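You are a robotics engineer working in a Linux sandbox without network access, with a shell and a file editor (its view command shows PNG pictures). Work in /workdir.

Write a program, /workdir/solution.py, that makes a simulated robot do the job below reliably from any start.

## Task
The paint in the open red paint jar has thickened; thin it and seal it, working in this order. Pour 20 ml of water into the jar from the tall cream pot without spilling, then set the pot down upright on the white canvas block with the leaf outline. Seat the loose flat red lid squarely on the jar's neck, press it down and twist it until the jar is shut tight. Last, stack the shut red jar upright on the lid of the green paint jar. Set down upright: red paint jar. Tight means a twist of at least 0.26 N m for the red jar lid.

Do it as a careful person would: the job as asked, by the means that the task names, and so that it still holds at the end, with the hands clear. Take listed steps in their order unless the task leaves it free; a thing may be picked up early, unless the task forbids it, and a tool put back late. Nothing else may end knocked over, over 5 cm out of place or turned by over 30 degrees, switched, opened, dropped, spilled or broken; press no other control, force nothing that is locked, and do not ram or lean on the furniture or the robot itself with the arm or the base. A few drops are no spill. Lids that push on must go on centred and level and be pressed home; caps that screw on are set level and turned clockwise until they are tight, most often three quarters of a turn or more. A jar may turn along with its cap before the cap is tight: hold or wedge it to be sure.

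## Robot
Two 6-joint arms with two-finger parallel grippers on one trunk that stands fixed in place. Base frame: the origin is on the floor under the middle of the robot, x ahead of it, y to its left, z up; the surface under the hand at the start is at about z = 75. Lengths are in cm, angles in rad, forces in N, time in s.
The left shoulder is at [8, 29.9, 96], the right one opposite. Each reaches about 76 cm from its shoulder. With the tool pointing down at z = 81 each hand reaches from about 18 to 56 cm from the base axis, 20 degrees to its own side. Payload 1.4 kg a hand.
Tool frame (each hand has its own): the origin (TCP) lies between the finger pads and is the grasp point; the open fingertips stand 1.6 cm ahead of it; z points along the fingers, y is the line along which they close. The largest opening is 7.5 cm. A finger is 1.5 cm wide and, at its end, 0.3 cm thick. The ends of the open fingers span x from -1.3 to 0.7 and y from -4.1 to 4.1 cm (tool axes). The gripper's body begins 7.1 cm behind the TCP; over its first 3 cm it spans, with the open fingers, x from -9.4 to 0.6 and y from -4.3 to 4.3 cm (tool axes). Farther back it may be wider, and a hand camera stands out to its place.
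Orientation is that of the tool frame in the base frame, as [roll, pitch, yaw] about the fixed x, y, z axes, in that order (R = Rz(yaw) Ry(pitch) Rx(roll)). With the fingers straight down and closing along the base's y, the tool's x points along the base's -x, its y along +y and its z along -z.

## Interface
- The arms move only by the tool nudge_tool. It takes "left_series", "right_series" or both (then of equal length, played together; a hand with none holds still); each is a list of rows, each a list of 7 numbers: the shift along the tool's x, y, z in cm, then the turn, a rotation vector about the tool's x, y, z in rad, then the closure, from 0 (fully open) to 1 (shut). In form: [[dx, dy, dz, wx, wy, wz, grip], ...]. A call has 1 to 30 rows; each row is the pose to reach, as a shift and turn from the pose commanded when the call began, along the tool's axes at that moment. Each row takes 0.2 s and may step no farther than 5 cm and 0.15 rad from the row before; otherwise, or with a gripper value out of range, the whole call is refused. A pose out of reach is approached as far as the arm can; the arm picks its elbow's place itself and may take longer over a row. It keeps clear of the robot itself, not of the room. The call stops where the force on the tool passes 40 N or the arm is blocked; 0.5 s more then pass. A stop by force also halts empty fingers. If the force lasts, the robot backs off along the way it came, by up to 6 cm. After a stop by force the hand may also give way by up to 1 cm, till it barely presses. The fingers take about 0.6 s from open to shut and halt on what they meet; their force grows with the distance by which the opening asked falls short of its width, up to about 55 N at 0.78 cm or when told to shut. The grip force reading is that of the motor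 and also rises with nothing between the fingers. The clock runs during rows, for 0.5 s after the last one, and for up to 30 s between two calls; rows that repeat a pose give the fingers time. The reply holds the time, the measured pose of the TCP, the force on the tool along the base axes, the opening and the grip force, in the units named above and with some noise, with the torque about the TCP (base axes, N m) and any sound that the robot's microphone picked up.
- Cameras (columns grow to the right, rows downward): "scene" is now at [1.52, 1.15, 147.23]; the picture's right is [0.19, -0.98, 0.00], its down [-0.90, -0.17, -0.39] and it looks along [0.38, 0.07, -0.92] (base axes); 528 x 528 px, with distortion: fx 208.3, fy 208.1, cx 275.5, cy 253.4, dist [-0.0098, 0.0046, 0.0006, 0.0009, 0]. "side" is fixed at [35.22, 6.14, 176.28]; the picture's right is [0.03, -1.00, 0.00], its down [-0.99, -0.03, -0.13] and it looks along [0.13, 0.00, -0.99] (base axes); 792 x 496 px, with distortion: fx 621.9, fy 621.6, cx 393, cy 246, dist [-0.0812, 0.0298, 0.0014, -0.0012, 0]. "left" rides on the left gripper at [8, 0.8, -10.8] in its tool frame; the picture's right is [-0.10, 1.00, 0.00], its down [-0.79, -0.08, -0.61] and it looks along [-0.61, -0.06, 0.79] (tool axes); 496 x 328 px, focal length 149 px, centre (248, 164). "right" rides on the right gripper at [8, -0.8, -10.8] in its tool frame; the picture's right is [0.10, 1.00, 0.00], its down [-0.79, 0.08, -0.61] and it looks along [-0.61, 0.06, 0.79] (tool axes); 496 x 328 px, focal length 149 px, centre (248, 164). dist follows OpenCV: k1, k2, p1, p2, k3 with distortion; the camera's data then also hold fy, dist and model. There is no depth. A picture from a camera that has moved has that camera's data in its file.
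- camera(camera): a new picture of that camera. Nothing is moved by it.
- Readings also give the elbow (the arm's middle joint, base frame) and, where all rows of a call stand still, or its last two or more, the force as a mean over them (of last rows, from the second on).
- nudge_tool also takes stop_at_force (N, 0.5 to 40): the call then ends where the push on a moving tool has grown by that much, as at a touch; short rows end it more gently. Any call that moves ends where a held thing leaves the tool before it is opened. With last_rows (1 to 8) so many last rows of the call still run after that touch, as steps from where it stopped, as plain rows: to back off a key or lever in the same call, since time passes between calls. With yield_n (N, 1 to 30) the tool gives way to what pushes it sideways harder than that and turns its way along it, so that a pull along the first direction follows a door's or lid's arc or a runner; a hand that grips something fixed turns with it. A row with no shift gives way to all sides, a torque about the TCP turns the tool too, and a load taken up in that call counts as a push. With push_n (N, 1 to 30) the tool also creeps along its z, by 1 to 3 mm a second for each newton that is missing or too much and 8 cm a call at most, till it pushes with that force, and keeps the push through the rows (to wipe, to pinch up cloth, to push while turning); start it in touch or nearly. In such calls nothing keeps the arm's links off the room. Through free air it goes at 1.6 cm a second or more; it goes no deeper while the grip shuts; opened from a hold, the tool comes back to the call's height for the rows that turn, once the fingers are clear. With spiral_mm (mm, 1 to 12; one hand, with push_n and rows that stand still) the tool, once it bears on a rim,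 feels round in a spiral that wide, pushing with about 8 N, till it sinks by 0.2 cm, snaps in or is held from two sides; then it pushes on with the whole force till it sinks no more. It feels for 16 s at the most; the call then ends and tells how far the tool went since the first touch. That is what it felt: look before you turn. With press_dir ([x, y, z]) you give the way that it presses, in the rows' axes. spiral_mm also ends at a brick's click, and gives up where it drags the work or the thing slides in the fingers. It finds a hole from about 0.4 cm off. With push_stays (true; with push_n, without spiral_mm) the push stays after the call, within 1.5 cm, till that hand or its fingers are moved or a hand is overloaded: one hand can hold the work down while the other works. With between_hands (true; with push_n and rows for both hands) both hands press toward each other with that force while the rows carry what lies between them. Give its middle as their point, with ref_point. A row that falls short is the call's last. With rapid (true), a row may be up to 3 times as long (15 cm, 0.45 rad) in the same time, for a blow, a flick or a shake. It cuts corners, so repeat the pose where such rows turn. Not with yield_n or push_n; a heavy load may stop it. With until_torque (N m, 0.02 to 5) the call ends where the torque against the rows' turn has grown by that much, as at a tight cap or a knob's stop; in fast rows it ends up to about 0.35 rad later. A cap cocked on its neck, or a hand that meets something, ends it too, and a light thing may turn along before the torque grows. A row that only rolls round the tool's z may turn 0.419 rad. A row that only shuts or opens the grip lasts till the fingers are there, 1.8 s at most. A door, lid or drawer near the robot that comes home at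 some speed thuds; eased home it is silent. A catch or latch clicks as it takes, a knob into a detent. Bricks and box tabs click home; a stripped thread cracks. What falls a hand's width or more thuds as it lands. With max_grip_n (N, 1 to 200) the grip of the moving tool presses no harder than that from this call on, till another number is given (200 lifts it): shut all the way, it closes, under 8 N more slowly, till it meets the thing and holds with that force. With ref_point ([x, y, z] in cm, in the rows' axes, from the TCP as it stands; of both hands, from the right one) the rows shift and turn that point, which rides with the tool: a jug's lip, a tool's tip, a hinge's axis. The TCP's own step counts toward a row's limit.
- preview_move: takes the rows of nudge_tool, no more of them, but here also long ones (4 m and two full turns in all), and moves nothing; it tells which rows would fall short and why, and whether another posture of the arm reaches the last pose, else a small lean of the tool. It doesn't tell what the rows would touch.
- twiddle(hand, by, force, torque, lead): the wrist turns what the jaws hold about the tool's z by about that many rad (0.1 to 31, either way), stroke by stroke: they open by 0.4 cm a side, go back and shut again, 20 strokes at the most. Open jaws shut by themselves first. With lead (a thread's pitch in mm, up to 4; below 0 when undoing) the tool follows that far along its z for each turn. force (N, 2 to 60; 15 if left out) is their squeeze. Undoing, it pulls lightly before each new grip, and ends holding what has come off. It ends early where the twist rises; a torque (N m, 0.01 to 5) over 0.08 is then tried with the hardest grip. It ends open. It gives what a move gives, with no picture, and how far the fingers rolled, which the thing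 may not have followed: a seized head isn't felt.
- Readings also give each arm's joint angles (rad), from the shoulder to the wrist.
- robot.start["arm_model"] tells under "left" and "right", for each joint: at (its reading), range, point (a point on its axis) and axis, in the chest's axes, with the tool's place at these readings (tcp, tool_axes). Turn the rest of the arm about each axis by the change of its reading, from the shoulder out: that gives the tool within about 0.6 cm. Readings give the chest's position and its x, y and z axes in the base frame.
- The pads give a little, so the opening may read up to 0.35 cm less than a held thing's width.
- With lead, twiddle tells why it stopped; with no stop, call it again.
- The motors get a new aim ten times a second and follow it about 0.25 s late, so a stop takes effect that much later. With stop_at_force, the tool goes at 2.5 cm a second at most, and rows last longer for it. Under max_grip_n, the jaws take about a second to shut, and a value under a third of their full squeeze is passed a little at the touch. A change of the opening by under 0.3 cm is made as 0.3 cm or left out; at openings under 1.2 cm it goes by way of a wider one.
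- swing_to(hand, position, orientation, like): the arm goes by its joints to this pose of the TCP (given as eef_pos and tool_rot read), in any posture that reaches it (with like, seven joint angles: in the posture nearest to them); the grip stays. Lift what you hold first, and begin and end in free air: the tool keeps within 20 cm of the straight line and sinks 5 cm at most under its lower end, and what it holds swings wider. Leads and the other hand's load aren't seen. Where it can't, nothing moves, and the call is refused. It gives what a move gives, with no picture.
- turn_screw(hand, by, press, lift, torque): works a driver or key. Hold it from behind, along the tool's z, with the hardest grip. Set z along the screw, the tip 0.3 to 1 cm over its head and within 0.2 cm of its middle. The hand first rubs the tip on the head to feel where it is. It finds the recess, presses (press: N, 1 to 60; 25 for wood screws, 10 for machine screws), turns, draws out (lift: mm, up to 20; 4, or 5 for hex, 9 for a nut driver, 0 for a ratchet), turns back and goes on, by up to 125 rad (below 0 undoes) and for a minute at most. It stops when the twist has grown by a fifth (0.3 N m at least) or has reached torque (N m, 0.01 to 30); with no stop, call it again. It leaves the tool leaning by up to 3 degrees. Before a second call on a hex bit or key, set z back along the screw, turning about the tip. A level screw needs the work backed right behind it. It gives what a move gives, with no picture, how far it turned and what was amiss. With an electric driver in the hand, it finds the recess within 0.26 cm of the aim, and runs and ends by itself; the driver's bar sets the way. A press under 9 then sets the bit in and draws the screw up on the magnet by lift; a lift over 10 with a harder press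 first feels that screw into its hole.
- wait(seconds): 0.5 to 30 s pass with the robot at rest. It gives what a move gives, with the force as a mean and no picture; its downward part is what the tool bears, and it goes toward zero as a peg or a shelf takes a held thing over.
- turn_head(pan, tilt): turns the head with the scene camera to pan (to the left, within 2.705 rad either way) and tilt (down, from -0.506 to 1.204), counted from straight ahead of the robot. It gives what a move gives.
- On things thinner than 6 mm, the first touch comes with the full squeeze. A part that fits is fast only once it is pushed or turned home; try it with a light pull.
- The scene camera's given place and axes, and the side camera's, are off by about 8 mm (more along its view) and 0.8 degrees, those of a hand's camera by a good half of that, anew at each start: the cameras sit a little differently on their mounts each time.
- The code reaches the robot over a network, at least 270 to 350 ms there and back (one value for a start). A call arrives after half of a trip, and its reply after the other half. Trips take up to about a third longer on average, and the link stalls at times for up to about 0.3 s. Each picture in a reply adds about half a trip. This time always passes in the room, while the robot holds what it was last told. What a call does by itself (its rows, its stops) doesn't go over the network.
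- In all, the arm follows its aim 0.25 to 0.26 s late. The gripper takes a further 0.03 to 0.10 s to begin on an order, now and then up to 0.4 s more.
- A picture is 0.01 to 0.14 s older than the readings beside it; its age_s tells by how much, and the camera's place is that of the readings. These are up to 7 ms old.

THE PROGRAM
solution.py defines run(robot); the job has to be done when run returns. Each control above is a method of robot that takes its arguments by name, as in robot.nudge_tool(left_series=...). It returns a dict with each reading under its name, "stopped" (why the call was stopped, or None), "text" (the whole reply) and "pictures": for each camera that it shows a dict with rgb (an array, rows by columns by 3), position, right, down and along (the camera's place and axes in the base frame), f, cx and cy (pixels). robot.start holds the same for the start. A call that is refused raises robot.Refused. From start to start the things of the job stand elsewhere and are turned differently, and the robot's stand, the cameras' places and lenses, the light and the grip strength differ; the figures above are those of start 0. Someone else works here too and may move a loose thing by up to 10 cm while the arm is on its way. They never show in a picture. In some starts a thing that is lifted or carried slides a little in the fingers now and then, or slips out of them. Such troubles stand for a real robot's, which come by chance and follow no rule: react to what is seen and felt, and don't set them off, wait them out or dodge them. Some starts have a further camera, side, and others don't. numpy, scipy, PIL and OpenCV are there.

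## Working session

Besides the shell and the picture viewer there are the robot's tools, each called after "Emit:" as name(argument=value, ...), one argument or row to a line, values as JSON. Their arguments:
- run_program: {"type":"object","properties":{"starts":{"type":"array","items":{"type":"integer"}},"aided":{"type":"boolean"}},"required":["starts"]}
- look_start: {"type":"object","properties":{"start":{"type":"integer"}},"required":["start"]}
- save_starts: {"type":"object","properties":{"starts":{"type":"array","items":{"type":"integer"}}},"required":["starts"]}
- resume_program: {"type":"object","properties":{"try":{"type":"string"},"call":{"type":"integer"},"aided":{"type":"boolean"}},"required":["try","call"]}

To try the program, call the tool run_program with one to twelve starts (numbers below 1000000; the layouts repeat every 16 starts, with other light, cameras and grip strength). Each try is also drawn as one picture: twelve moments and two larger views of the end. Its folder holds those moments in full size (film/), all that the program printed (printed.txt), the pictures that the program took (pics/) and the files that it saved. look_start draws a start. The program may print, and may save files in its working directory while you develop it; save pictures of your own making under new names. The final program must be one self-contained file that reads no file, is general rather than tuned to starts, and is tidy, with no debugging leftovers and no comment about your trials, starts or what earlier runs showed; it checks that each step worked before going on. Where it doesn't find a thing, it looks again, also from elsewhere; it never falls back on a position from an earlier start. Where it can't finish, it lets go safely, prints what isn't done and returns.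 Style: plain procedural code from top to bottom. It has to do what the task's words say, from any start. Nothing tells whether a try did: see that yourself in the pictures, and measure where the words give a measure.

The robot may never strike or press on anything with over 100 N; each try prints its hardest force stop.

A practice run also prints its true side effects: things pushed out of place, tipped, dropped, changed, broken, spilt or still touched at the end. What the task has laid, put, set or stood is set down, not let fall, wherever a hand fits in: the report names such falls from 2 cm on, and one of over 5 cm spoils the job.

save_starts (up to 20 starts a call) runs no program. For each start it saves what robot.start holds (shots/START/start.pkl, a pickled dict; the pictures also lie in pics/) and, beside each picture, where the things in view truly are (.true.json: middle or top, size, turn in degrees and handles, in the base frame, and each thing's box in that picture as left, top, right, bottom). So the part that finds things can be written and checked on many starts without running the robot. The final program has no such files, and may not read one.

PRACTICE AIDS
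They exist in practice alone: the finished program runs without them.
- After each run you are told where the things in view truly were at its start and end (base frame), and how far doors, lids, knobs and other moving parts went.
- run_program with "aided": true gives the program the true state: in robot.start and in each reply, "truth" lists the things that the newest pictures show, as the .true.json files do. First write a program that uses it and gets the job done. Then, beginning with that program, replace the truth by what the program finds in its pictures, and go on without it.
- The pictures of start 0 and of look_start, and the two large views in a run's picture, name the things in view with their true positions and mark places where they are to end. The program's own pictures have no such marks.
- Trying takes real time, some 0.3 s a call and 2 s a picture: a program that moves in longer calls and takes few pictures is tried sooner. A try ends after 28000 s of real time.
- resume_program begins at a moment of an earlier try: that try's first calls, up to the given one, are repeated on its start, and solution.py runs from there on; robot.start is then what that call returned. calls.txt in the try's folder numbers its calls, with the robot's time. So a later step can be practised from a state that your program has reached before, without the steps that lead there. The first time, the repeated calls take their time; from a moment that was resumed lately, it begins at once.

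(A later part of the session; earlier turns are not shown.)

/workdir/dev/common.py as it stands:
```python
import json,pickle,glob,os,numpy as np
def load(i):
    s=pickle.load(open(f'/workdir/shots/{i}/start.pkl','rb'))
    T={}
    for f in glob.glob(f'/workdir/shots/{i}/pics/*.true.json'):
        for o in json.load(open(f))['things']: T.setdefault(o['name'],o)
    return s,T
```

View /workdir/dev/m_side.png

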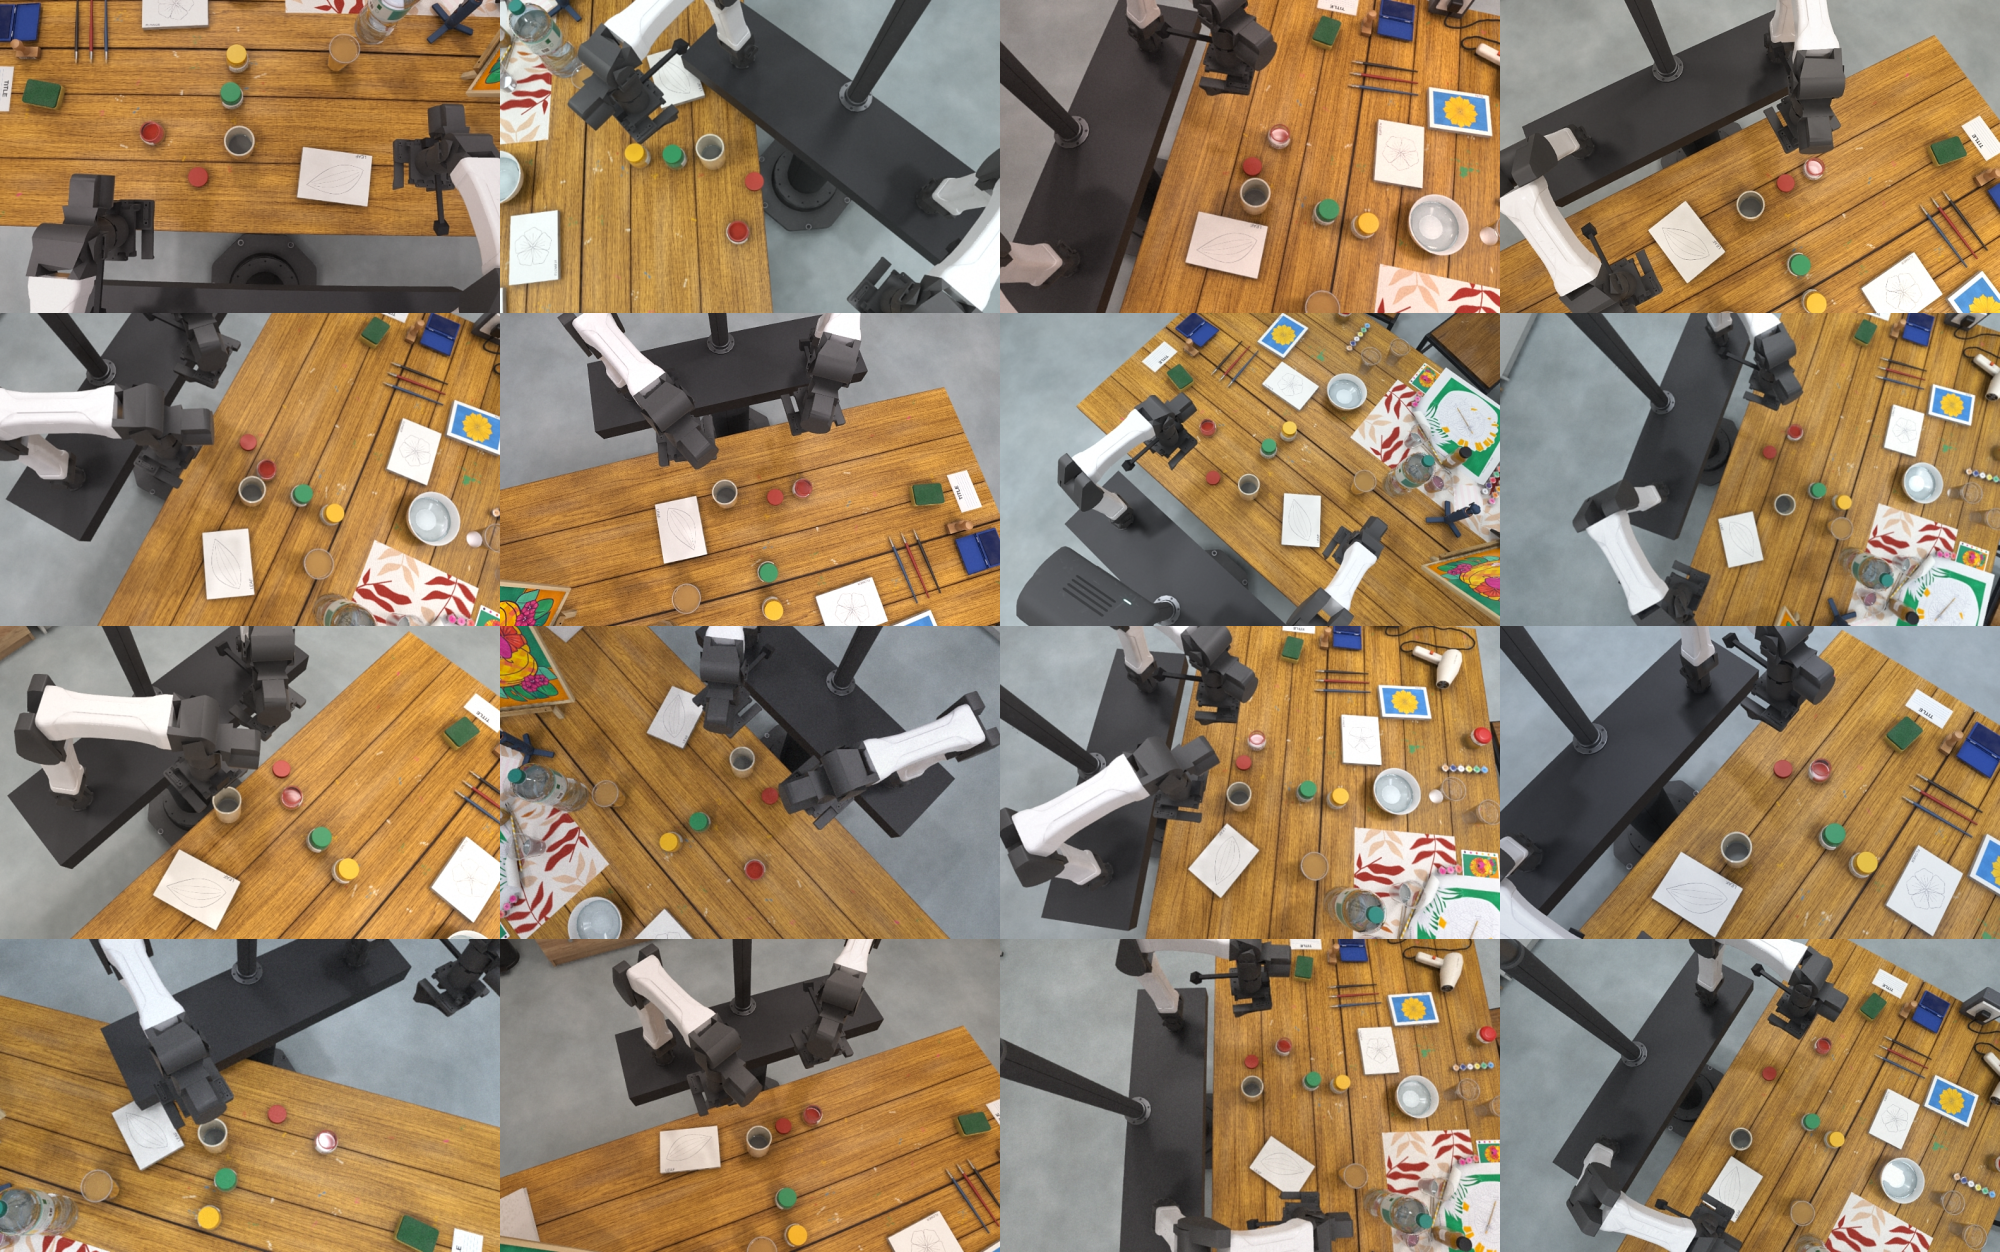

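```bash
cd /workdir/dev; cat >> common.py <<'E'
import cv2
def proj(p,P):
    P=np.atleast_2d(np.asarray(P,float))-np.asarray(p['position'])
    z=P@np.asarray(p['along']); x=P@np.asarray(p['right'])/z; y=P@np.asarray(p['down'])/z
    if 'dist' in p:
        k1,k2,p1,p2,k3=p['dist']; r2=x*x+y*y; g=1+k1*r2+k2*r2*r2+k3*r2**3
        x,y=x*g+2*p1*x*y+p2*(r2+2*x*x), y*g+p1*(r2+2*y*y)+2*p2*x*y
    return np.stack([p['f']*x+p['cx'],p.get('fy',p['f'])*y+p['cy']],1)
def crop(im,c,r,size):
    M=np.array([[2*r/size,0,c[0]-r],[0,2*r/size,c[1]-r]])
    return cv2.warpAffine(im,M,(size,size),flags=cv2.INTER_CUBIC|cv2.WARP_INVERSE_MAP)
E
python3 -c "
from common import *
rows=[]
for name,r in [('brush pot',45),('red paint jar',35),('green paint jar',35)]:
  for cam in ['side','scene']:
    row=[]
    for i in [0,2,6,8,12,13,14]:
        s,T=load(i); p=s['pictures'][cam]
        row.append(crop(p['rgb'],proj(p,T[name]['centre'])[0],r*(1 if cam=='side' else .6),230))
    rows.append(np.hstack(row))
cv2.imwrite('m.png',np.vstack(rows)[:,:,::-1])
"
```

```text
(no output)
```

View /workdir/dev/m.png

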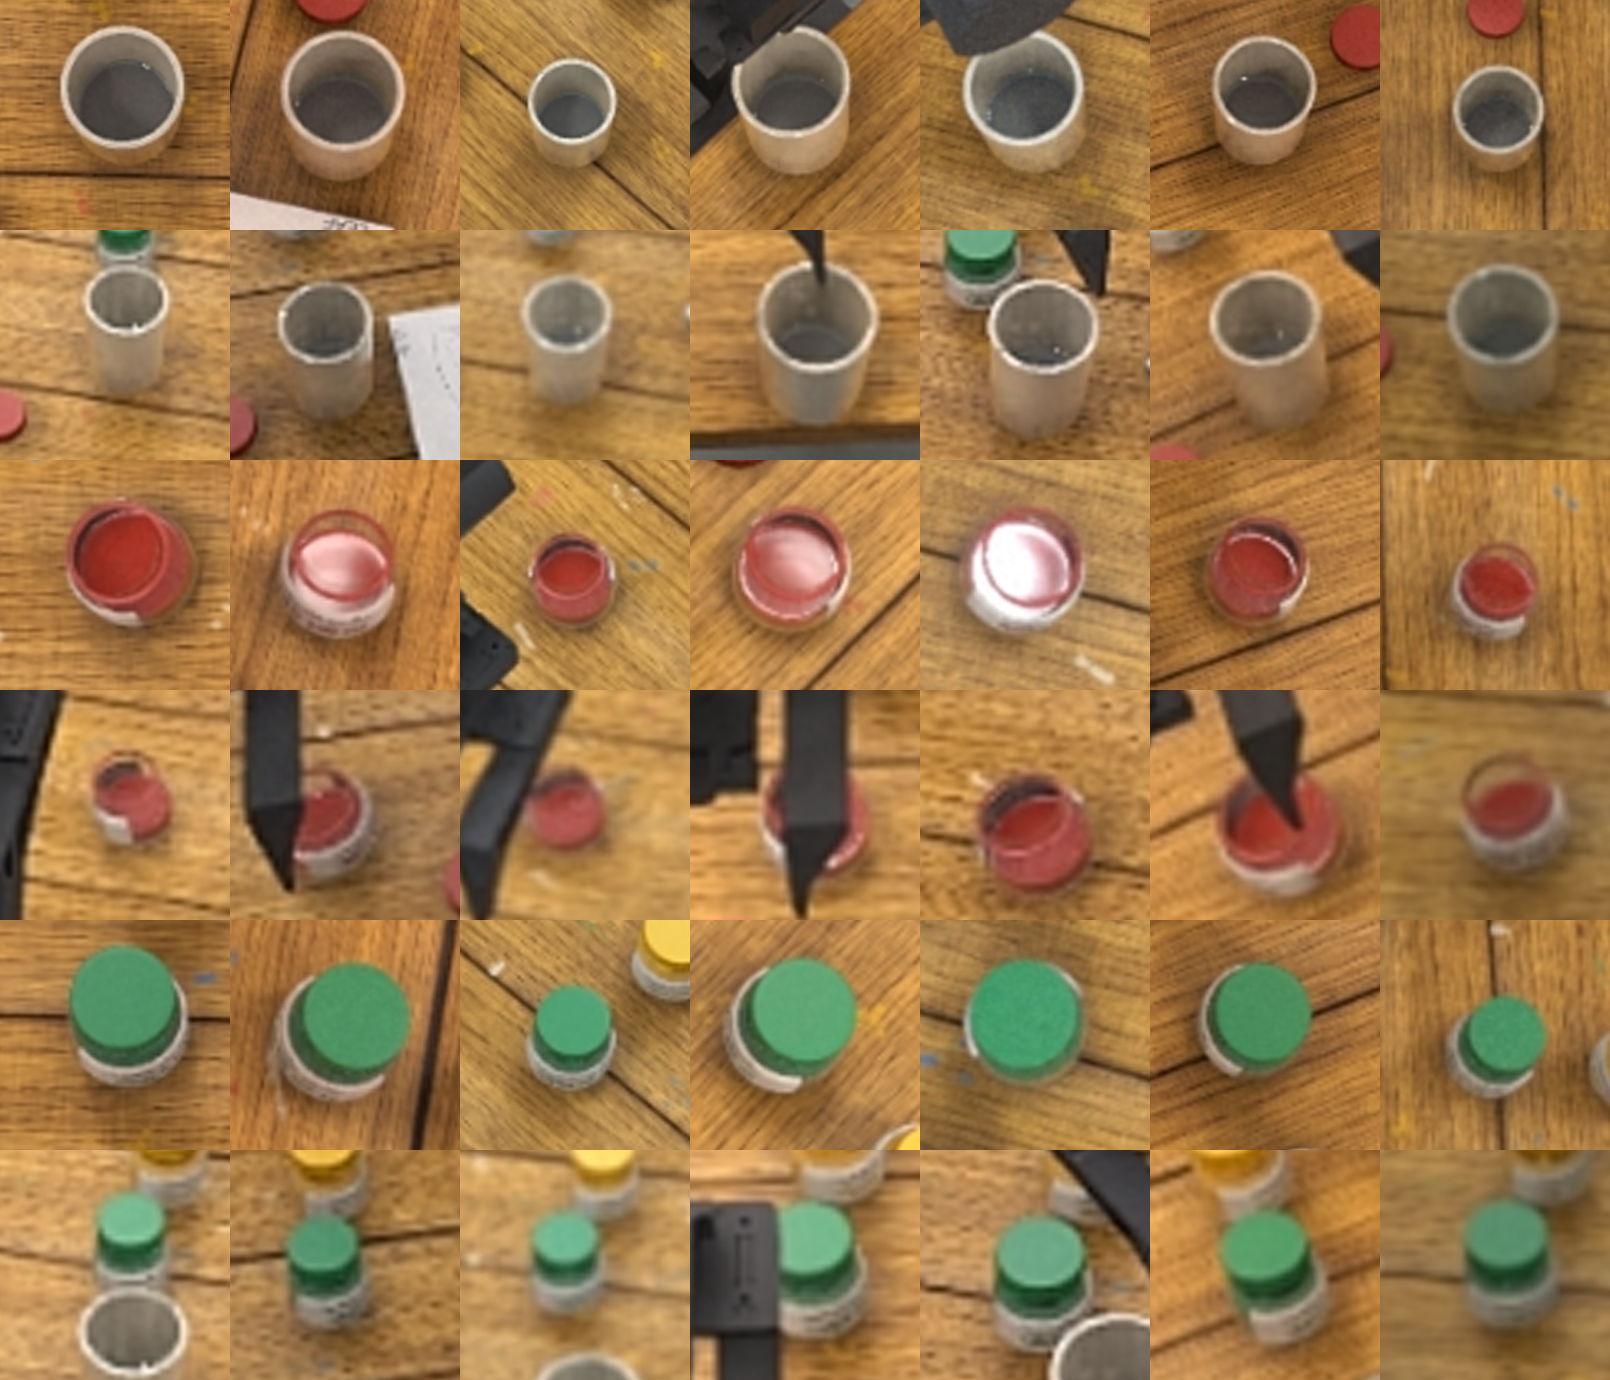

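```bash
cd /workdir/dev; cat > kin.py <<'E'
import numpy as np
from scipy.spatial.transform import Rotation as Rot
def rv(v): return Rot.from_rotvec(v).as_matrix()
def fk(m,q,chest=np.array([0,0,96.])):
    R=np.eye(3); t=np.zeros(3); ax=[]; pts=[]
    for j in range(7):
        a=np.array(m['axis'][j]); p=np.array(m['point'][j])
        ax.append(R@a); pts.append(R@p+t+chest)
        Rj=rv(a*(q[j]-m['at'][j])); t=R@(p-Rj@p)+t; R=R@Rj
    return R@np.array(m['tcp'])+t+chest, R@np.array(m['tool_axes']).T, np.array(ax), np.array(pts)
def ik(m,p,R,q0,margin=0.03):
    q=np.array(q0,float); lo,hi=np.array(m['range']).T
    lo=lo+margin; hi=hi-margin; lo[2]=hi[2]=0
    for it in range(80):
        pp,RR,ax,pts=fk(m,q)
        e=np.r_[p-pp,20*Rot.from_matrix(R@RR.T).as_rotvec()]
        if np.linalg.norm(e)<0.02: break
        J=np.vstack([np.cross(ax,pp-pts).T,20*ax.T])
        dq=J.T@np.linalg.solve(J@J.T+1.0*np.eye(6),e)
        q=np.clip(q+dq*min(1,0.4/np.abs(dq).max()),lo,hi)
    return q,np.linalg.norm(e)
def tool(az,pitch):
    z=np.array([np.cos(az)*np.cos(pitch),np.sin(az)*np.cos(pitch),-np.sin(pitch)])
    y=np.array([-np.sin(az),np.cos(az),0]); return np.stack([np.cross(y,z),y,z],1)
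E
python3 -c "
from common import *; from kin import *
s,T=load(0); m=s['arm_model']['right']
for z in [76.5,79,82,88,95]:
  print('z',z)
  for pitch in [110,100,90,80,70,60,50,40,30,20,10,0]:
    ok=[r for r in range(10,80,1) if ik(m,np.array([6+r,-30,z]),tool(0,np.radians(pitch)),[0,0.5,0,1.6,0.8,1.57,0])[1]<0.1]
    print('   ',pitch,(ok[0],ok[-1]) if ok else None,end='')
  print()
for i in range(16):
    s,T=load(i); o=f'{i:2d} '
    for n in ['brush pot','red paint jar','red jar lid','green paint jar','leaf canvas block']:
        c=np.array(T[n]['centre'][:2]); o+=f'{n[:9]} L{np.linalg.norm(c-[6,30]):.0f} R{np.linalg.norm(c-[6,-30]):.0f} | '
    print(o)
"
cat > /workdir/solution.py <<'E'
import numpy as np, time
def run(robot):
    print([a for a in dir(robot) if not a.startswith('_')])
    print(robot.start.get('truth'))
    r=robot.nudge_tool(left_series=[[0,0,-1,0,0,0,0],[0,0,-2,0,0,0,0]])
    print(r.keys(), list(r['pictures'])); print(r['text'])
    r=robot.wait(seconds=0.5); print(r.keys(), list(r['pictures']))
    r=robot.camera(camera='left'); print(r.keys(), list(r['pictures'])); print(r['text'][:300])
    r=robot.preview_move(left_series=[[0,0,-1,0,0,0,0],[-60,0,-2,0,0,0,0]]); print(r)
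    r=robot.swing_to(hand='left',position=[40,30,100],orientation=[3.1416,0,3.1416]); print(r['text'])
    r=robot.nudge_tool(left_series=[[0,0,0,0,0,0,0]]*2, right_series=[[0,0,-1,0,0,0,0]]*2); print(list(r['pictures']),r['text'])
E
```

```text
z 76.5
    110 (10, 40)    100 (10, 44)    90 (10, 49)    80 (10, 53)    70 (15, 57)    60 (19, 61)    50 (24, 65)    40 (27, 69)    30 (32, 72)    20 (42, 74)    10 (51, 75)    0 (59, 75)
z 79
    110 (10, 39)    100 (10, 44)    90 (10, 48)    80 (10, 53)    70 (12, 57)    60 (18, 61)    50 (23, 65)    40 (27, 69)    30 (30, 72)    20 (39, 74)    10 (49, 75)    0 (58, 76)
z 82
    110 (10, 38)    100 (10, 43)    90 (10, 48)    80 (10, 52)    70 (10, 56)    60 (13, 61)    50 (20, 65)    40 (26, 69)    30 (30, 72)    20 (34, 74)    10 (46, 76)    0 (56, 76)
z 88
    110 (10, 34)    100 (10, 40)    90 (10, 46)    80 (10, 50)    70 (10, 55)    60 (10, 59)    50 (11, 64)    40 (15, 68)    30 (26, 71)    20 (32, 74)    10 (35, 76)    0 (51, 77)
z 95
    110 (10, 24)    100 (10, 33)    90 (10, 41)    80 (10, 47)    70 (10, 52)    60 (10, 57)    50 (10, 61)    40 (11, 66)    30 (16, 70)    20 (20, 73)    10 (31, 76)    0 (35, 77)
 0 brush pot L49 R59 | red paint L47 R78 | red jar l L37 R61 | green pai L60 R71 | leaf canv L58 R40 | 
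 1 brush pot L56 R26 | red paint L47 R45 | red jar l L43 R32 | green pai L66 R31 | leaf canv L76 R20 | 
 2 brush pot L51 R46 | red paint L43 R60 | red jar l L43 R49 | green pai L65 R62 | leaf canv L57 R36 | 
 3 brush pot L44 R47 | red paint L33 R63 | red jar l L36 R56 | green pai L58 R65 | leaf canv L58 R36 | 
 4 brush pot L60 R48 | red paint L56 R52 | red jar l L45 R49 | green pai L67 R62 | leaf canv L77 R47 | 
 5 brush pot L54 R42 | red paint L44 R60 | red jar l L48 R54 | green pai L70 R67 | leaf canv L70 R44 | 
 6 brush pot L42 R52 | red paint L44 R78 | red jar l L33 R59 | green pai L55 R67 | leaf canv L59 R44 | 
 7 brush pot L65 R43 | red paint L44 R53 | red jar l L45 R41 | green pai L66 R55 | leaf canv L74 R32 | 
 8 brush pot L43 R36 | red paint L40 R54 | red jar l L31 R53 | green pai L53 R61 | leaf canv L64 R36 | 
 9 brush pot L42 R39 | red paint L46 R70 | red jar l L34 R48 | green pai L56 R58 | leaf canv L67 R32 | 
10 brush pot L48 R44 | red paint L39 R61 | red jar l L40 R53 | green pai L62 R64 | leaf canv L61 R33 | 
11 brush pot L46 R47 | red paint L39 R74 | red jar l L31 R65 | green pai L53 R72 | leaf canv L54 R38 | 
12 brush pot L65 R26 | red paint L53 R48 | red jar l L50 R33 | green pai L72 R37 | leaf canv L76 R20 | 
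13 brush pot L54 R39 | red paint L38 R49 | red jar l L44 R42 | green pai L65 R56 | leaf canv L67 R28 | 
14 brush pot L34 R46 | red paint L38 R66 | red jar l L28 R55 | green pai L51 R62 | leaf canv L60 R38 | 
15 brush pot L50 R42 | red paint L44 R80 | red jar l L33 R58 | green pai L55 R66 | leaf canv L66 R41 | 
```

Emit:
run_program(
  starts=[0],
  aided=true,
)

```text
start 0: the program ran to its end; ended at 6 s after 6 calls; force stops 0; side effects: none; picture: runs/002_start0/film.png
truly, at the start (base frame, cm): brush pot middle [50.1, 9.2, 80.0], turned -2.0 degrees; red paint jar middle [53.0, 31.9, 78.0], turned -171.0 degrees; leaf canvas block middle [42.8, -15.1, 75.8], turned 84.0 degrees; green paint jar middle [63.0, 11.8, 78.0], turned -45.0 degrees; red jar lid middle [42.0, 19.8, 75.7], turned -180.0 degrees; juice cup middle [73.6, -16.0, 79.9], turned 180.0 degrees; water bottle middle [83.2, -25.6, 89.4], turned 158.0 degrees
truly, at the end (base frame, cm): brush pot middle [50.1, 9.2, 80.0], turned -2.0 degrees; red paint jar middle [53.0, 31.9, 78.0], turned -171.0 degrees; leaf canvas block middle [42.8, -15.1, 75.8], turned 84.0 degrees; green paint jar middle [63.0, 11.8, 78.0], turned -45.0 degrees; red jar lid middle [42.0, 19.8, 75.7], turned -180.0 degrees; green jar lid middle [63.0, 11.8, 80.6], turned -45.0 degrees; juice cup middle [73.6, -16.0, 79.9], turned 180.0 degrees; yellow jar lid middle [73.0, 10.6, 80.6], turned -36.0 degrees; water bottle middle [83.2, -25.6, 89.4], turned 158.0 degrees; yellow paint jar middle [73.0, 10.6, 78.0], turned -36.0 degrees
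0], 'yaw': -2.0, 'tilt': 0, 'foot_top_z': [75.0, 85.0]}, {'name': 'red paint jar', 'centre': [53.0, 31.9, 78.0], 'size': [6.0, 6.0, 6.0], 'yaw': -171.0, 'tilt': 0, 'foot_top_z': [75.0, 81.0]}, {'name': 'leaf canvas block', 'centre': [42.8, -15.1, 75.8], 'size': [18.0, 13.0, 1.6], 'yaw': 84.0, 'tilt': 0, 'foot_top_z': [75.0, 76.6]}, {'name': 'green paint jar', 'centre': [63.0, 11.8, 78.0], 'size': [6.0, 6.0, 6.0], 'yaw': -45.0, 'tilt': 0, 'foot_top_z': [75.0, 81.0]}, {'name': 'red jar lid', 'centre': [42.0, 19.8, 75.7], 'size': [5.1, 5.1, 1.4], 'yaw': -180.0, 'tilt': 0, 'foot_top_z': [75.0, 76.4]}, {'name': 'juice cup', 'centre': [73.6, -16.0, 79.9], 'size': [7.2, 7.2, 9.8], 'yaw': 180.0, 'tilt': 0, 'foot_top_z': [75.0, 84.8]}, {'name': 'water bottle', 'centre': [83.2, -25.6, 89.4], 'size': [9.8, 9.8, 28.8], 'yaw': 158.0, 'tilt': 0, 'foot_top_z': [75.0, 103.8]}], 'pictures': {}}
time_s: 4.9
left_eef_pos: [39.7, 29.85, 100.18]
left_tool_rot: [-3.134, -0.004, -3.138]
left_ft_force: [-8.1, -0.9, -4.3]
left_ft_torque: [0.01, -0.04, 0.05]
left_gripper_width: 7.5
left_gripper_force: 0.1
left_joint angles: [0.0, 0.445, 0.0, 1.192, 1.508, 1.564, 0.003]
left_elbow: [19.4, 30.0, 119.8]
right_eef_pos: [39.79, -30.1, 88.41]
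right_tool_rot: [3.137, 0.004, -3.141]
right_ft_force: [-0.5, -1.0, 0.3]
right_ft_torque: [0.02, -0.01, 0.01]
right_gripper_width: 7.5
right_gripper_force: 0.0
right_joint angles: [-0.003, 0.468, 0.0, 1.628, 1.042, 1.566, -0.003]
right_elbow: [19.88, -30.1, 119.61]
chest position: [-0.0, -0.0, 96.01]
chest axes: [[1.0, 0.0, 0.0], [0.0, 1.0, 0.0], [0.0, 0.0, 1.0]]
head pan, tilt: [0.187, 1.169]
[] time_s: 6.2
left_eef_pos: [39.72, 29.85, 100.17]
left_tool_rot: [-3.134, -0.002, -3.138]
left_ft_force: [-3.3, -0.6, -0.5]
left_ft_torque: [0.0, 0.01, 0.05]
left_gripper_width: 7.5
left_gripper_force: 0.0
left_joint angles: [0.0, 0.445, 0.0, 1.192, 1.506, 1.564, 0.003]
left_elbow: [19.4, 30.0, 119.8]
right_eef_pos: [39.46, -30.07, 88.88]
right_tool_rot: [3.136, -0.014, 3.141]
right_ft_force: [-0.2, -1.3, -1.9]
right_ft_torque: [-0.01, -0.04, -0.02]
right_gripper_width: 7.5
right_gripper_force: 0.0
right_joint angles: [-0.003, 0.468, 0.0, 1.613, 1.075, 1.566, -0.003]
right_elbow: [19.88, -30.1, 119.61]
left joints allow a turn about the tool's z of: [2.094, -2.094]
right joints allow a turn about the tool's z of: [2.094, -2.094]
chest position: [-0.0, -0.0, 96.01]
chest axes: [[1.0, 0.0, 0.0], [0.0, 1.0, 0.0], [0.0, 0.0, 1.0]]
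head pan, tilt: [0.187, 1.169]
```

```bash
cd /workdir; ls -R runs | head -40; cut -c1-700 runs/002_start0/printed.txt | grep -v -E "^(left_|right_|chest|head)"; cat runs/002_start0/calls.txt | cut -c1-200; ls pics
```

```text
runs:
002_start0

runs/002_start0:
calls.txt
film
film.png
pics
printed.txt
solution.py

runs/002_start0/film:
00_0s.png
01_0s.png
02_0s.png
03_6s.png
04_6s.png
05_6s.png
06_6s.png
07_6s.png
08_6s.png
09_6s.png
10_6s.png
11_6s.png

runs/002_start0/pics:
000_left.json
000_left.png
000_right.json
000_right.png
000_scene.json
000_scene.png
000_side.json
000_side.png
003_left.json
003_left.png
['Refused', 'start']
[{'name': 'brush pot', 'centre': [50.1, 9.2, 80.0], 'size': [7.2, 7.0, 10.0], 'yaw': -2.0, 'tilt': 0, 'foot_top_z': [75.0, 85.0]}, {'name': 'red paint jar', 'centre': [53.0, 31.9, 78.0], 'size': [6.0, 6.0, 6.0], 'yaw': -171.0, 'tilt': 0, 'foot_top_z': [75.0, 81.0]}, {'name': 'leaf canvas block', 'centre': [42.8, -15.1, 75.8], 'size': [18.0, 13.0, 1.6], 'yaw': 84.0, 'tilt': 0, 'foot_top_z': [75.0, 76.6]}, {'name': 'green paint jar', 'centre': [63.0, 11.8, 78.0], 'size': [6.0, 6.0, 6.0], 'yaw': -45.0, 'tilt': 0, 'foot_top_z': [75.0, 81.0]}, {'name': 'red jar lid', 'centre': [42.0, 19.8, 75.7], 'size': [5.1, 5.1, 1.4], 'yaw': -180.0, 'tilt': 0, 'foot_top_z': [75.0, 76.4]}, {'name': 'juice cup',
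dict_keys(['stopped', 'text', 'time_s', 'left_eef_pos', 'left_tool_rot', 'left_ft_force', 'left_ft_torque', 'left_gripper_width', 'left_gripper_force', 'left_joint angles', 'left_elbow', 'left hand out of reach, approached as far as the arm can', 'right_eef_pos', 'right_tool_rot', 'right_ft_force', 'right_ft_torque', 'right_gripper_width', 'right_gripper_force', 'right_joint angles', 'right_elbow', "left joints allow a turn about the tool's z of", 'chest position', 'chest axes', 'head pan, tilt', 'truth', 'pictures']) []
time_s: 1.2
left hand out of reach, approached as far as the arm can: row 2 (row 2: joint 4 at its end (1 is at the shoulder); short by 0.9 cm and 0.0 rad)
left joints allow a turn about the tool's z of: [1.047, -0.873]
dict_keys(['stopped', 'text', 'time_s', 'left_eef_pos', 'left_tool_rot', 'left_ft_force', 'left_mean force', 'left_ft_torque', 'left_gripper_width', 'left_gripper_force', 'left_joint angles', 'left_elbow', 'right_eef_pos', 'right_tool_rot', 'right_ft_force', 'right_mean force', 'right_ft_torque', 'right_gripper_width', 'right_gripper_force', 'right_joint angles', 'right_elbow', 'chest position', 'chest axes', 'head pan, tilt', 'truth', 'pictures']) []
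dict_keys(['stopped', 'text', 'taken', 'truth', 'pictures']) ['left']
taken
{'stopped': None, 'text': 'left hand would fall short: row 1, 2 (row 1: joint 4 at its end (1 is at the shoulder); short by 1.0 cm and 0.0 rad; no clear posture reaches the last pose from here)', 'left hand would fall short': 'row 1, 2 (row 1: joint 4 at its end (1 is at the shoulder); short by 1.0 cm and 0.0 rad; no clear posture reaches the last pose from here)', 'truth': [{'name': 'brush pot', 'centre': [50.1, 9.2, 80.0], 'size': [7.2, 7.0, 10.0], 'yaw': -2.0, 'tilt': 0, 'foot_top_z': [75.0, 85.0]}, {'name': 'red paint jar', 'centre': [53.0, 31.9, 78.0], 'size': [6.0, 6.0, 6.0], 'yaw': -171.0, 'tilt': 0, 'foot_top_z': [75.0, 81.0]}, {'name': 'leaf canvas block', 'centre': [42.8, -15.1, 75
time_s: 4.9
[] time_s: 6.2
left joints allow a turn about the tool's z of: [2.094, -2.094]
right joints allow a turn about the tool's z of: [2.094, -2.094]
1 1.2 s nudge_tool
2 2.5 s wait
3 2.9 s camera
4 3.5 s preview_move
5 4.9 s swing_to
6 6.2 s nudge_tool
```

```bash
cd /workdir/dev; cat > lib0.py <<'E'
import numpy as np, time, pickle, cv2
from scipy.spatial.transform import Rotation as Rot
def rv(v): return Rot.from_rotvec(v).as_matrix()
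def lg(R): return Rot.from_matrix(R).as_rotvec()
def fk(m,q,chest=np.array([0,0,96.])):
    R=np.eye(3); t=np.zeros(3); ax=[]; pts=[]
    for j in range(7):
        a=np.array(m['axis'][j]); p=np.array(m['point'][j])
        ax.append(R@a); pts.append(R@p+t+chest)
        Rj=rv(a*(q[j]-m['at'][j])); t=R@(p-Rj@p)+t; R=R@Rj
    return R@np.array(m['tcp'])+t+chest, Rot.from_matrix(R@np.array(m['tool_axes']).T).as_matrix(), np.array(ax), np.array(pts)
def ik(m,p,R,q0,margin=0.0):
    q=np.array(q0,float); lo,hi=np.array(m['range']).T
    lo=lo+margin; hi=hi-margin; lo[2]=hi[2]=0
    for it in range(80):
        pp,RR,ax,pts=fk(m,q)
        e=np.r_[p-pp,20*lg(R@RR.T)]
        if np.linalg.norm(e)<0.002: break
        J=np.vstack([np.cross(ax,pp-pts).T,20*ax.T])
        dq=J.T@np.linalg.solve(J@J.T+1.0*np.eye(6),e)
        q=np.clip(q+dq*min(1,0.4/np.abs(dq).max()),lo,hi)
    return q,np.linalg.norm(e)
def tool(az,pitch):
    z=np.array([np.cos(az)*np.cos(pitch),np.sin(az)*np.cos(pitch),-np.sin(pitch)])
    y=np.array([-np.sin(az),np.cos(az),0]); return np.stack([np.cross(y,z),y,z],1)
class W: pass
S=W(); LOG=[]
def init(robot):
    S.robot=robot; S.r=robot.start; S.m=robot.start['arm_model']; S.cmd={h:pose(h) for h in('left','right')}; S.grip={'left':0,'right':0}
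    S.T={o['name']:o for o in robot.start.get('truth',[])}
def pose(h): return np.array(S.r[h+'_eef_pos']), Rot.from_euler('xyz',S.r[h+'_tool_rot']).as_matrix()
def joints(h): return np.array(S.r[h+'_joint angles'])
def note(tag,r):
    S.r=r; LOG.append(dict(tag=tag,r={k:v for k,v in r.items() if k not in('pictures',)},cmd=dict(S.cmd)))
    if r['stopped']: print('STOPPED',tag,r['stopped'])
    for k in r:
        if 'reach' in k or 'sound' in k or 'heard' in k: print(tag,k,r[k])
def swing(h,p,R):
    r=S.robot.swing_to(hand=h,position=[float(x) for x in p],orientation=Rot.from_matrix(R).as_euler('xyz').tolist()); S.cmd[h]=(np.array(p,float),R); note('swing',r)
def path(h,poses,grip=None,**kw):
    if grip is not None: S.grip[h]=grip
    for k in range(0,len(poses),30):
        p0,R0=S.cmd[h]
        rows=[list(R0.T@(p-p0))+list(lg(R0.T@R))+[S.grip[h]] for p,R in poses[k:k+30]]
        r=S.robot.nudge_tool(**{h+'_series':np.array(rows).tolist()},**kw); S.cmd[h]=poses[k:k+30][-1]; note('move',r)
    return r
def line(h,p,R,step=2.0,rot=0.1,grip=None,**kw):
    p0,R0=S.cmd[h]; w=lg(R@R0.T); p=np.array(p,float)
    n=int(max(1,np.ceil(np.linalg.norm(p-p0)/step),np.ceil(np.linalg.norm(w)/rot)))
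    return path(h,[(p0+(p-p0)*k/n,rv(w*k/n)@R0) for k in range(1,n+1)],grip,**kw)
def pic(c,tag=''):
    r=S.robot.camera(camera=c); p=r['pictures'][c]
    LOG.append(dict(tag='pic '+tag,cam=c,pic=p,truth=r.get('truth'),r={k:v for k,v in S.r.items() if k!='pictures'},cmd=dict(S.cmd)))
    for o in r.get('truth',[]): S.T[o['name']]=o
    return p
def dump(): pickle.dump(dict(log=LOG,start=S.robot.start),open('log.pkl','wb'))
E
cat > e1.py <<'E'
def run(robot):
    init(robot); rng=np.random.default_rng(0)
    for h,y in(('left',25),('right',-25)):
      for p,pitch in(([42,y,90],90),([55,y*.6,92],45)):
        swing(h,p,tool(0,np.radians(pitch)))
        q0,_=ik(S.m[h],*S.cmd[h],joints(h))
        seq=[0.06,0.05,0.04,0.03,0.02,0.01,0,-0.01,-0.02,-0.03,-0.032,-0.034,-0.036,-0.038,-0.04,-0.03,-0.02,-0.01,0,0.01,0.02]
        for d in seq:
            q=q0+d*np.array([1,.7,0,-1,1,1,1])
            line(h,*fk(S.m[h],q)[:2])
      swing(h,[35,y*1.4,98],tool(0,np.radians(90)))
    dump()
E
cat lib0.py e1.py > ../solution.py
```

```text
(no output)
```

Emit:
run_program(
  starts=[0,3],
  aided=true,
)

```text
start 0: the program ran to its end; ended at 101 s after 90 calls; force stops 0; side effects: none; picture: runs/003_start0/film.png
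truly, at the start (base frame, cm): brush pot middle [50.1, 9.2, 80.0], turned -2.0 degrees; red paint jar middle [53.0, 31.9, 78.0], turned -171.0 degrees; leaf canvas block middle [42.8, -15.1, 75.8], turned 84.0 degrees; green paint jar middle [63.0, 11.8, 78.0], turned -45.0 degrees; red jar lid middle [42.0, 19.8, 75.7], turned -180.0 degrees; juice cup middle [73.6, -16.0, 79.9], turned 180.0 degrees; water bottle middle [83.2, -25.6, 89.4], turned 158.0 degrees
truly, at the end (base frame, cm): brush pot middle [50.1, 9.2, 80.0], turned -2.0 degrees; red paint jar middle [53.0, 31.9, 78.0], turned -171.0 degrees; leaf canvas block middle [42.8, -15.1, 75.8], turned 84.0 degrees; green paint jar middle [63.0, 11.8, 78.0], turned -45.0 degrees; red jar lid middle [42.0, 19.8, 75.7], turned -180.0 degrees; green jar lid middle [63.0, 11.8, 80.6], turned -45.0 degrees; sponge middle [63.0, 62.0, 76.6]
truly, parts that move: bottle side tripod leg turns from 0 (shut) to 72 (open) degrees: -0 at the start, -0 to -0 on the way, -0 at the end; camera swivel turns from -90 (shut) to 90 (open) degrees: -0 at the start, -0 to -0 on the way, -0 at the end; camera head turns from -30 (shut) to 30 (open) degrees: -0 at the start, -0 to -0 on the way, -0 at the end

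start 3: the program ran to its end; ended at 96 s after 90 calls; force stops 0; side effects: none; picture: runs/003_start3/film.png
truly, at the start (base frame, cm): brush pot middle [40.4, 2.7, 80.0], turned -126.0 degrees; red paint jar middle [38.9, 24.0, 78.0], turned 12.0 degrees; leaf canvas block middle [40.0, -16.9, 75.8], turned -168.0 degrees; green paint jar middle [59.6, 7.0, 78.0], turned -45.0 degrees; red jar lid middle [38.6, 15.0, 75.7], turned -180.0 degrees; juice cup middle [63.6, -16.0, 79.9], turned 180.0 degrees; water bottle middle [73.2, -25.6, 89.4], turned 158.0 degrees; green bottle cap middle [73.2, -25.6, 103.3], turned 158.0 degrees; bottle side tripod leg middle [72.2, -43.8, 76.3], turned to -0.0 degrees (shut 0.0, open 72.0); camera swivel middle [75.1, -47.0, 92.4], turned to -0.0 degrees (shut -90.0, open 90.0); stick camera middle [75.1, -47.1, 83.7], turned 158.0 degrees; green jar lid middle [59.6, 7.0, 80.6], turned -45.0 degrees; camera head middle [75.1, -47.0, 94.7], turned to -0.0 degrees (shut -30.0, open 30.0); back tripod leg middle [74.1, -51.2, 76.3], turned to -0.0 degrees (shut 0.0, open 72.0); table easel middle [64.8, -64.3, 95.8], turned 144.0 degrees; framed basket painting middle [60.7, -64.2, 101.9], turned 144.0 degrees
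truly, at the end (base frame, cm): brush pot middle [40.4, 2.7, 80.0], turned -126.0 degrees; red paint jar middle [38.9, 24.0, 78.0], turned 12.0 degrees; leaf canvas block middle [40.0, -16.9, 75.8], turned -168.0 degrees; green paint jar middle [59.6, 7.0, 78.0], turned -45.0 degrees; red jar lid middle [38.6, 15.0, 75.7], turned -180.0 degrees; sponge middle [53.0, 62.0, 76.6]; juice cup middle [63.6, -16.0, 79.9], turned 180.0 degrees; framed basket painting middle [60.7, -64.2, 101.9], turned 144.0 degrees; green bottle cap middle [73.2, -25.6, 103.3], turned 158.0 degrees; water bottle middle [73.2, -25.6, 89.4], turned 158.0 degrees; green jar lid middle [59.6, 7.0, 80.6], turned -45.0 degrees; table easel middle [64.8, -64.3, 95.8], turned 144.0 degrees; camera head middle [75.1, -47.0, 94.7], turned to -0.0 degrees (shut -30.0, open 30.0); camera swivel middle [75.1, -47.0, 92.4], turned to -0.0 degrees (shut -90.0, open 90.0); bottle side tripod leg middle [72.2, -43.8, 76.3], turned to -0.0 degrees (shut 0.0, open 72.0); stick camera middle [75.1, -47.1, 83.7], turned 158.0 degrees
truly, parts that move: bottle side tripod leg turns from 0 (shut) to 72 (open) degrees: -0 at the start, -0 to -0 on the way, -0 at the end; camera swivel turns from -90 (shut) to 90 (open) degrees: -0 at the start, -0 to -0 on the way, -0 at the end; camera head turns from -30 (shut) to 30 (open) degrees: -0 at the start, -0 to -0 on the way, -0 at the end; back tripod leg turns from 0 (shut) to 72 (open) degrees: -0 at the start, -0 to -0 on the way, -0 at the end
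```

```bash
cd /workdir/dev; ls ../runs/003_start0; python3 -c "import matplotlib; print(matplotlib.__version__)"; cat > a1.py <<'E'
from lib0 import *
import sys
np.set_printoptions(precision=0,suppress=True,linewidth=200)
for run in ['003_start0','003_start3']:
  D=pickle.load(open(f'../runs/{run}/log.pkl','rb')); m=D['start']['arm_model']
  L=D['log']
  for h,ks in (('left',range(0,22)),('left',range(22,44)),('right',range(67,89))):
    out=[]
    for k in ks:
        e=L[k]; q=np.array(e['r'][h+'_joint angles']); qc,err=ik(m[h],*e['cmd'][h],q)
        out.append((q-qc)[[0,1,3,4,5,6]]*1000)
    print(run,h); print(np.array(out).T)
E
python3 a1.py
```

```text
calls.txt
film
film.png
log.pkl
pics
printed.txt
solution.py
003_start0 left
[[ -6.  -3.   2.   5.   1.   4.   5.   4.   4.   7.   5.   3.   5.   7.   2.   4.   0.  -7.  -5.  -4.  -6.  -2.]
 [ -5. -10.  -3.   4.  11.  14.  18.  11.  16.  13.   9.  10.  11.  13.  14.  14.   9.   2.  -3.  -8.  -8.  -5.]
 [  8.  10.  -0.  -5.  -6.  -6. -14.  -3.  -9.  -4.  -0.  -2.  -4.  -4.  -6.  -8.   2.   5.   8.   6.   7.   5.]
 [  8.  -8.  -0.   5.   5.   2.  12.   3.  10.   4.   2.   4.   6.   8.   6.   8.  -0.   2.  -1.  -4.  -2.  -1.]
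 [ -7.  -8.   0.   5.   5.   8.  11.   7.   6.  11.   5.   6.   8.  10.   5.   7.   0.  -6.  -6.  -7. -10.  -6.]
 [ -6.  -5.   3.   6.   4.   7.  10.   3.   4.   7.   6.   5.   7.   9.   8.  10.  -0.  -5.  -5.  -6.  -7.  -5.]]
003_start0 left
[[ -2.  -4.   2.   5.   3.   6.   4.   0.   3.   3.   4.   4.   6.   5.   1.   2.  -3.  -4.  -6.  -3.  -3.  -4.]
 [ 10. -13.  -6.   1.   7.  11.  13.  11.  15.  15.  15.  14.  15.  17.  13.  13.   6.  -1.  -8.  -8.  -8.  -8.]
 [ -8.  13.   3.  -5.  -8.   1.  -7.  -1.  -8.  -5.  -1.  -3.  -5.  -7.   1.  -1.   9.  12.  17.   8.   4.   8.]
 [  3. -13.  -3.   0.   5.  -1.   9.   1.  10.   8.   4.   6.   8.  10.  -2.   0. -10.  -6. -16.  -4.  -3. -12.]
 [ -8.  -9.   1.   8.   9.   8.   4.  -1.   5.   6.   8.  10.  12.  10.   0.   2.  -3.  -6.  -9.  -8.  -6. -11.]
 [ -2.  -8.   2.   8.   4.   4.   4.   3.   6.   4.   2.   4.   6.   4.   3.   3.  -7.  -5.  -8.  -7.  -7. -10.]]
003_start0 right
[[  0.  -6.   2.   2.   1.   4.   1.   0.   0.   3.   2.   1.  -1.   1.   1.   2.  -3.  -6.  -6.  -5.  -5.  -6.]
 [ 18. -15.  -6.   1.   8.  15.  13.  17.  15.  15.  19.  16.  17.  19.  17.  17.  10.   3.  -2.  -9. -11. -10.]
 [-12.  19.   3.  -7. -17. -14.  -3. -10.  -9.  -9. -17.  -9. -11. -13. -11.  -8.   2.  10.  15.  15.  11.  12.]
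 [  5. -13.  -0.  -0.  10.  13.   4.   7.  10.  11.  19.  11.  13.  15.  12.  10.  -0.  -6. -11. -11.  -9. -10.]
 [ -3.  -7.   3.   2.   7.   8.   3.   4.   0.   5.   8.  -1.  -1.   1.   0.   2.  -8.  -9.  -9.  -8.  -4.  -7.]
 [ -4.  -5.   5.   3.   6.   6.   5.   1.   4.   2.   5.   5.   6.   8.   3.   5.  -4.  -5.  -4.  -2.  -5.  -5.]]
003_start3 left
[[  4.  -5.   3.   6.   4.   2.   1.   3.   4.   9.   5.   7.   7.   9.   2.   3.  -2.  -7.  -3.  -4.  -4.  -3.]
 [ -8. -12.  -5.   2.   7.  16.  16.  18.  16.  16.  16.  17.  13.  15.   9.  11.   4.  -3. -10. -14. -10. -17.]
 [ 16.   8.  -2.  -1.  -1.  -7.  -3. -10.  -9. -11.  -7.  -9.  -2.  -4.   3.   3.   9.  12.  13.  15.  11.  15.]
 [-14.  -4.  -0.  -0.  -2.   6.   4.  10.   6.   9.   5.   7.   2.   4.  -1.   1.  -3.  -5.  -6.  -9.  -3.  -6.]
 [  9.  -6.   2.   5.   3.   4.   6.   5.   5.  13.   7.   9.   9.  11.   3.   5.  -3.  -6.  -6.  -5.  -5.  -4.]
 [  4.  -3.   7.   8.   6.   5.   5.   8.   4.  10.   6.   8.  10.  12.   6.   8.  -0.  -4.  -3.  -4.  -4.  -5.]]
003_start3 left
[[  0.  -1.   2.   5.   7.   4.   4.   4.   3.   3.   4.   6.   3.   3.   3.   3.  -3.  -4.  -6.  -7.  -3.  -8.]
 [ 20. -13.  -6.  -1.   6.  13.  17.  18.  17.  18.  17.  16.  15.  17.  18.  20.  15.   8.   1.  -6. -13. -15.]
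 [-13.  12.   2.  -3. -11.  -6.  -5. -12. -15. -11. -10.  -9.  -7.  -9. -11. -13.  -1.   9.  13.   9.  19.  14.]
 [  8.  -8.  -0.   3.  12.   4.   7.  12.  15.  13.  12.  13.   9.  10.  12.  14.  -0.  -3. -13.  -5. -14. -12.]
 [ -3.  -4.  -1.   8.  12.   5.   6.   7.   5.   3.   8.  10.   3.   3.   3.   4.  -5.  -2.  -9. -12.  -6. -13.]
 [ -2.  -6.   0.   5.  10.   2.   4.   7.   6.   6.   3.   4.   4.   4.   4.   6.  -4.  -1.  -6.  -6.  -7.  -5.]]
003_start3 right
[[ -3.  -6.   1.   2.   3.   4.   2.   4.   5.   4.   2.   4.   4.   3.   5.   3.  -1.  -4.  -6.  -7.  -6.  -4.]
 [ 12. -14.  -7.  -2.   5.  12.  16.  10.  17.  16.  11.  13.  14.  15.  17.  16.   9.   2.  -3. -10. -10. -12.]
 [ -8.   7.  -3.   0. -10. -11. -10.  -6. -16.  -9.  -3.  -5.  -7.  -9. -11. -11.  -1.   7.   6.   9.   5.  10.]
 [  3.  -6.   4.  -7.   3.   9.  11.   8.  18.   9.   5.   7.   9.  10.  12.  14.   4.  -6.  -2.  -7.  -3.  -6.]
 [ -8. -11.  -1.  -1.   5.   7.   3.   4.   9.   8.   1.   3.   3.   3.   5.   5.  -3.  -8.  -8. -12. -10.  -7.]
 [ -7.  -5.   4.   0.   4.   2.   2.   1.   4.   0.   3.   5.   7.   6.   8.   8.   0.  -8.  -6.  -6.  -5.  -5.]]Traceback (most recent call last):
  File "<string>", line 1, in <module>
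    import matplotlib; print(matplotlib.__version__)
    ^^^^^^^^^^^^^^^^^
ModuleNotFoundError: No module named 'matplotlib'
```

```bash
cd /workdir/dev; cat > e2.py <<'E'
def run(robot):
    init(robot); d=np.radians
    jar=np.array(S.T['red paint jar']['centre']); pot=np.array(S.T['brush pot']['centre']); lid=np.array(S.T['red jar lid']['centre'])
    swing('right',[30,-35,98],tool(0,d(80)))
    a=np.arctan2(jar[1]-30,jar[0]-6); u=np.array([np.cos(a),np.sin(a),0])
    swing('left',jar+[0,0,10],tool(a,d(80))); pic('left'); 
    line('left',jar+[0,0,8]-5*u,tool(a,d(60))); pic('left')
    line('left',jar+[0,0,3]-7*u,tool(a,d(45))); pic('left')
    line('left',jar+[0,0,1]-6*u,tool(a,d(38))); pic('left'); pic('side'); pic('scene')
    line('left',jar+[0,0,1]-0*u,tool(a,d(38))); pic('left');
    line('left',jar+[0,0,10]-6*u,tool(a,d(60))); 
    line('left',lid+[0,0,12],tool(0,d(90))); pic('left')
    line('left',lid+[0,0,4],tool(0,d(90))); pic('left')
    line('left',[30,35,98],tool(0,d(80)))
    a=np.arctan2(pot[1]+30,pot[0]-6); u=np.array([np.cos(a),np.sin(a),0])
    swing('right',pot+[0,0,16]-4*u,tool(a,d(65))); pic('right')
    line('right',pot+[0,0,10]-3*u,tool(a,d(70))); pic('right')
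    line('right',pot+[0,0,9]-7*u,tool(a,d(45))); pic('right')
    line('right',pot+[0,0,4]-7*u,tool(a,d(45))); pic('right');pic('side'); pic('scene')
    dump()
E
cat lib0.py e2.py > ../solution.py
cat > mont.py <<'E'
import sys,glob,cv2,numpy as np
# mont.py run pattern cols scale [first last]
run,pat,cols,sc=sys.argv[1],sys.argv[2],int(sys.argv[3]),float(sys.argv[4])
fs=sorted(f for p in pat.split(',') for f in glob.glob(f'/workdir/runs/{run}/pics/{p}.png'))
if len(sys.argv)>5: fs=[f for f in fs if int(sys.argv[5])<=int(f.split('/')[-1].split('_')[0])<=int(sys.argv[6])]
ims=[]
for f in fs:
    im=cv2.resize(cv2.imread(f),None,fx=sc,fy=sc,interpolation=cv2.INTER_CUBIC if sc>1 else cv2.INTER_AREA)
    cv2.putText(im,f.split('/')[-1][:-4],(3,14),0,0.5,(255,255,0),1); ims.append(im)
H=max(i.shape[0] for i in ims); Wd=max(i.shape[1] for i in ims)
ims=[cv2.copyMakeBorder(i,0,H-i.shape[0],0,Wd-i.shape[1],0) for i in ims]
while len(ims)%cols: ims.append(np.zeros_like(ims[0]))
cv2.imwrite('/workdir/dev/m.png',np.vstack([np.hstack(ims[k:k+cols]) for k in range(0,len(ims),cols)]))
print(len(fs))
E
```

```text
(no output)
```

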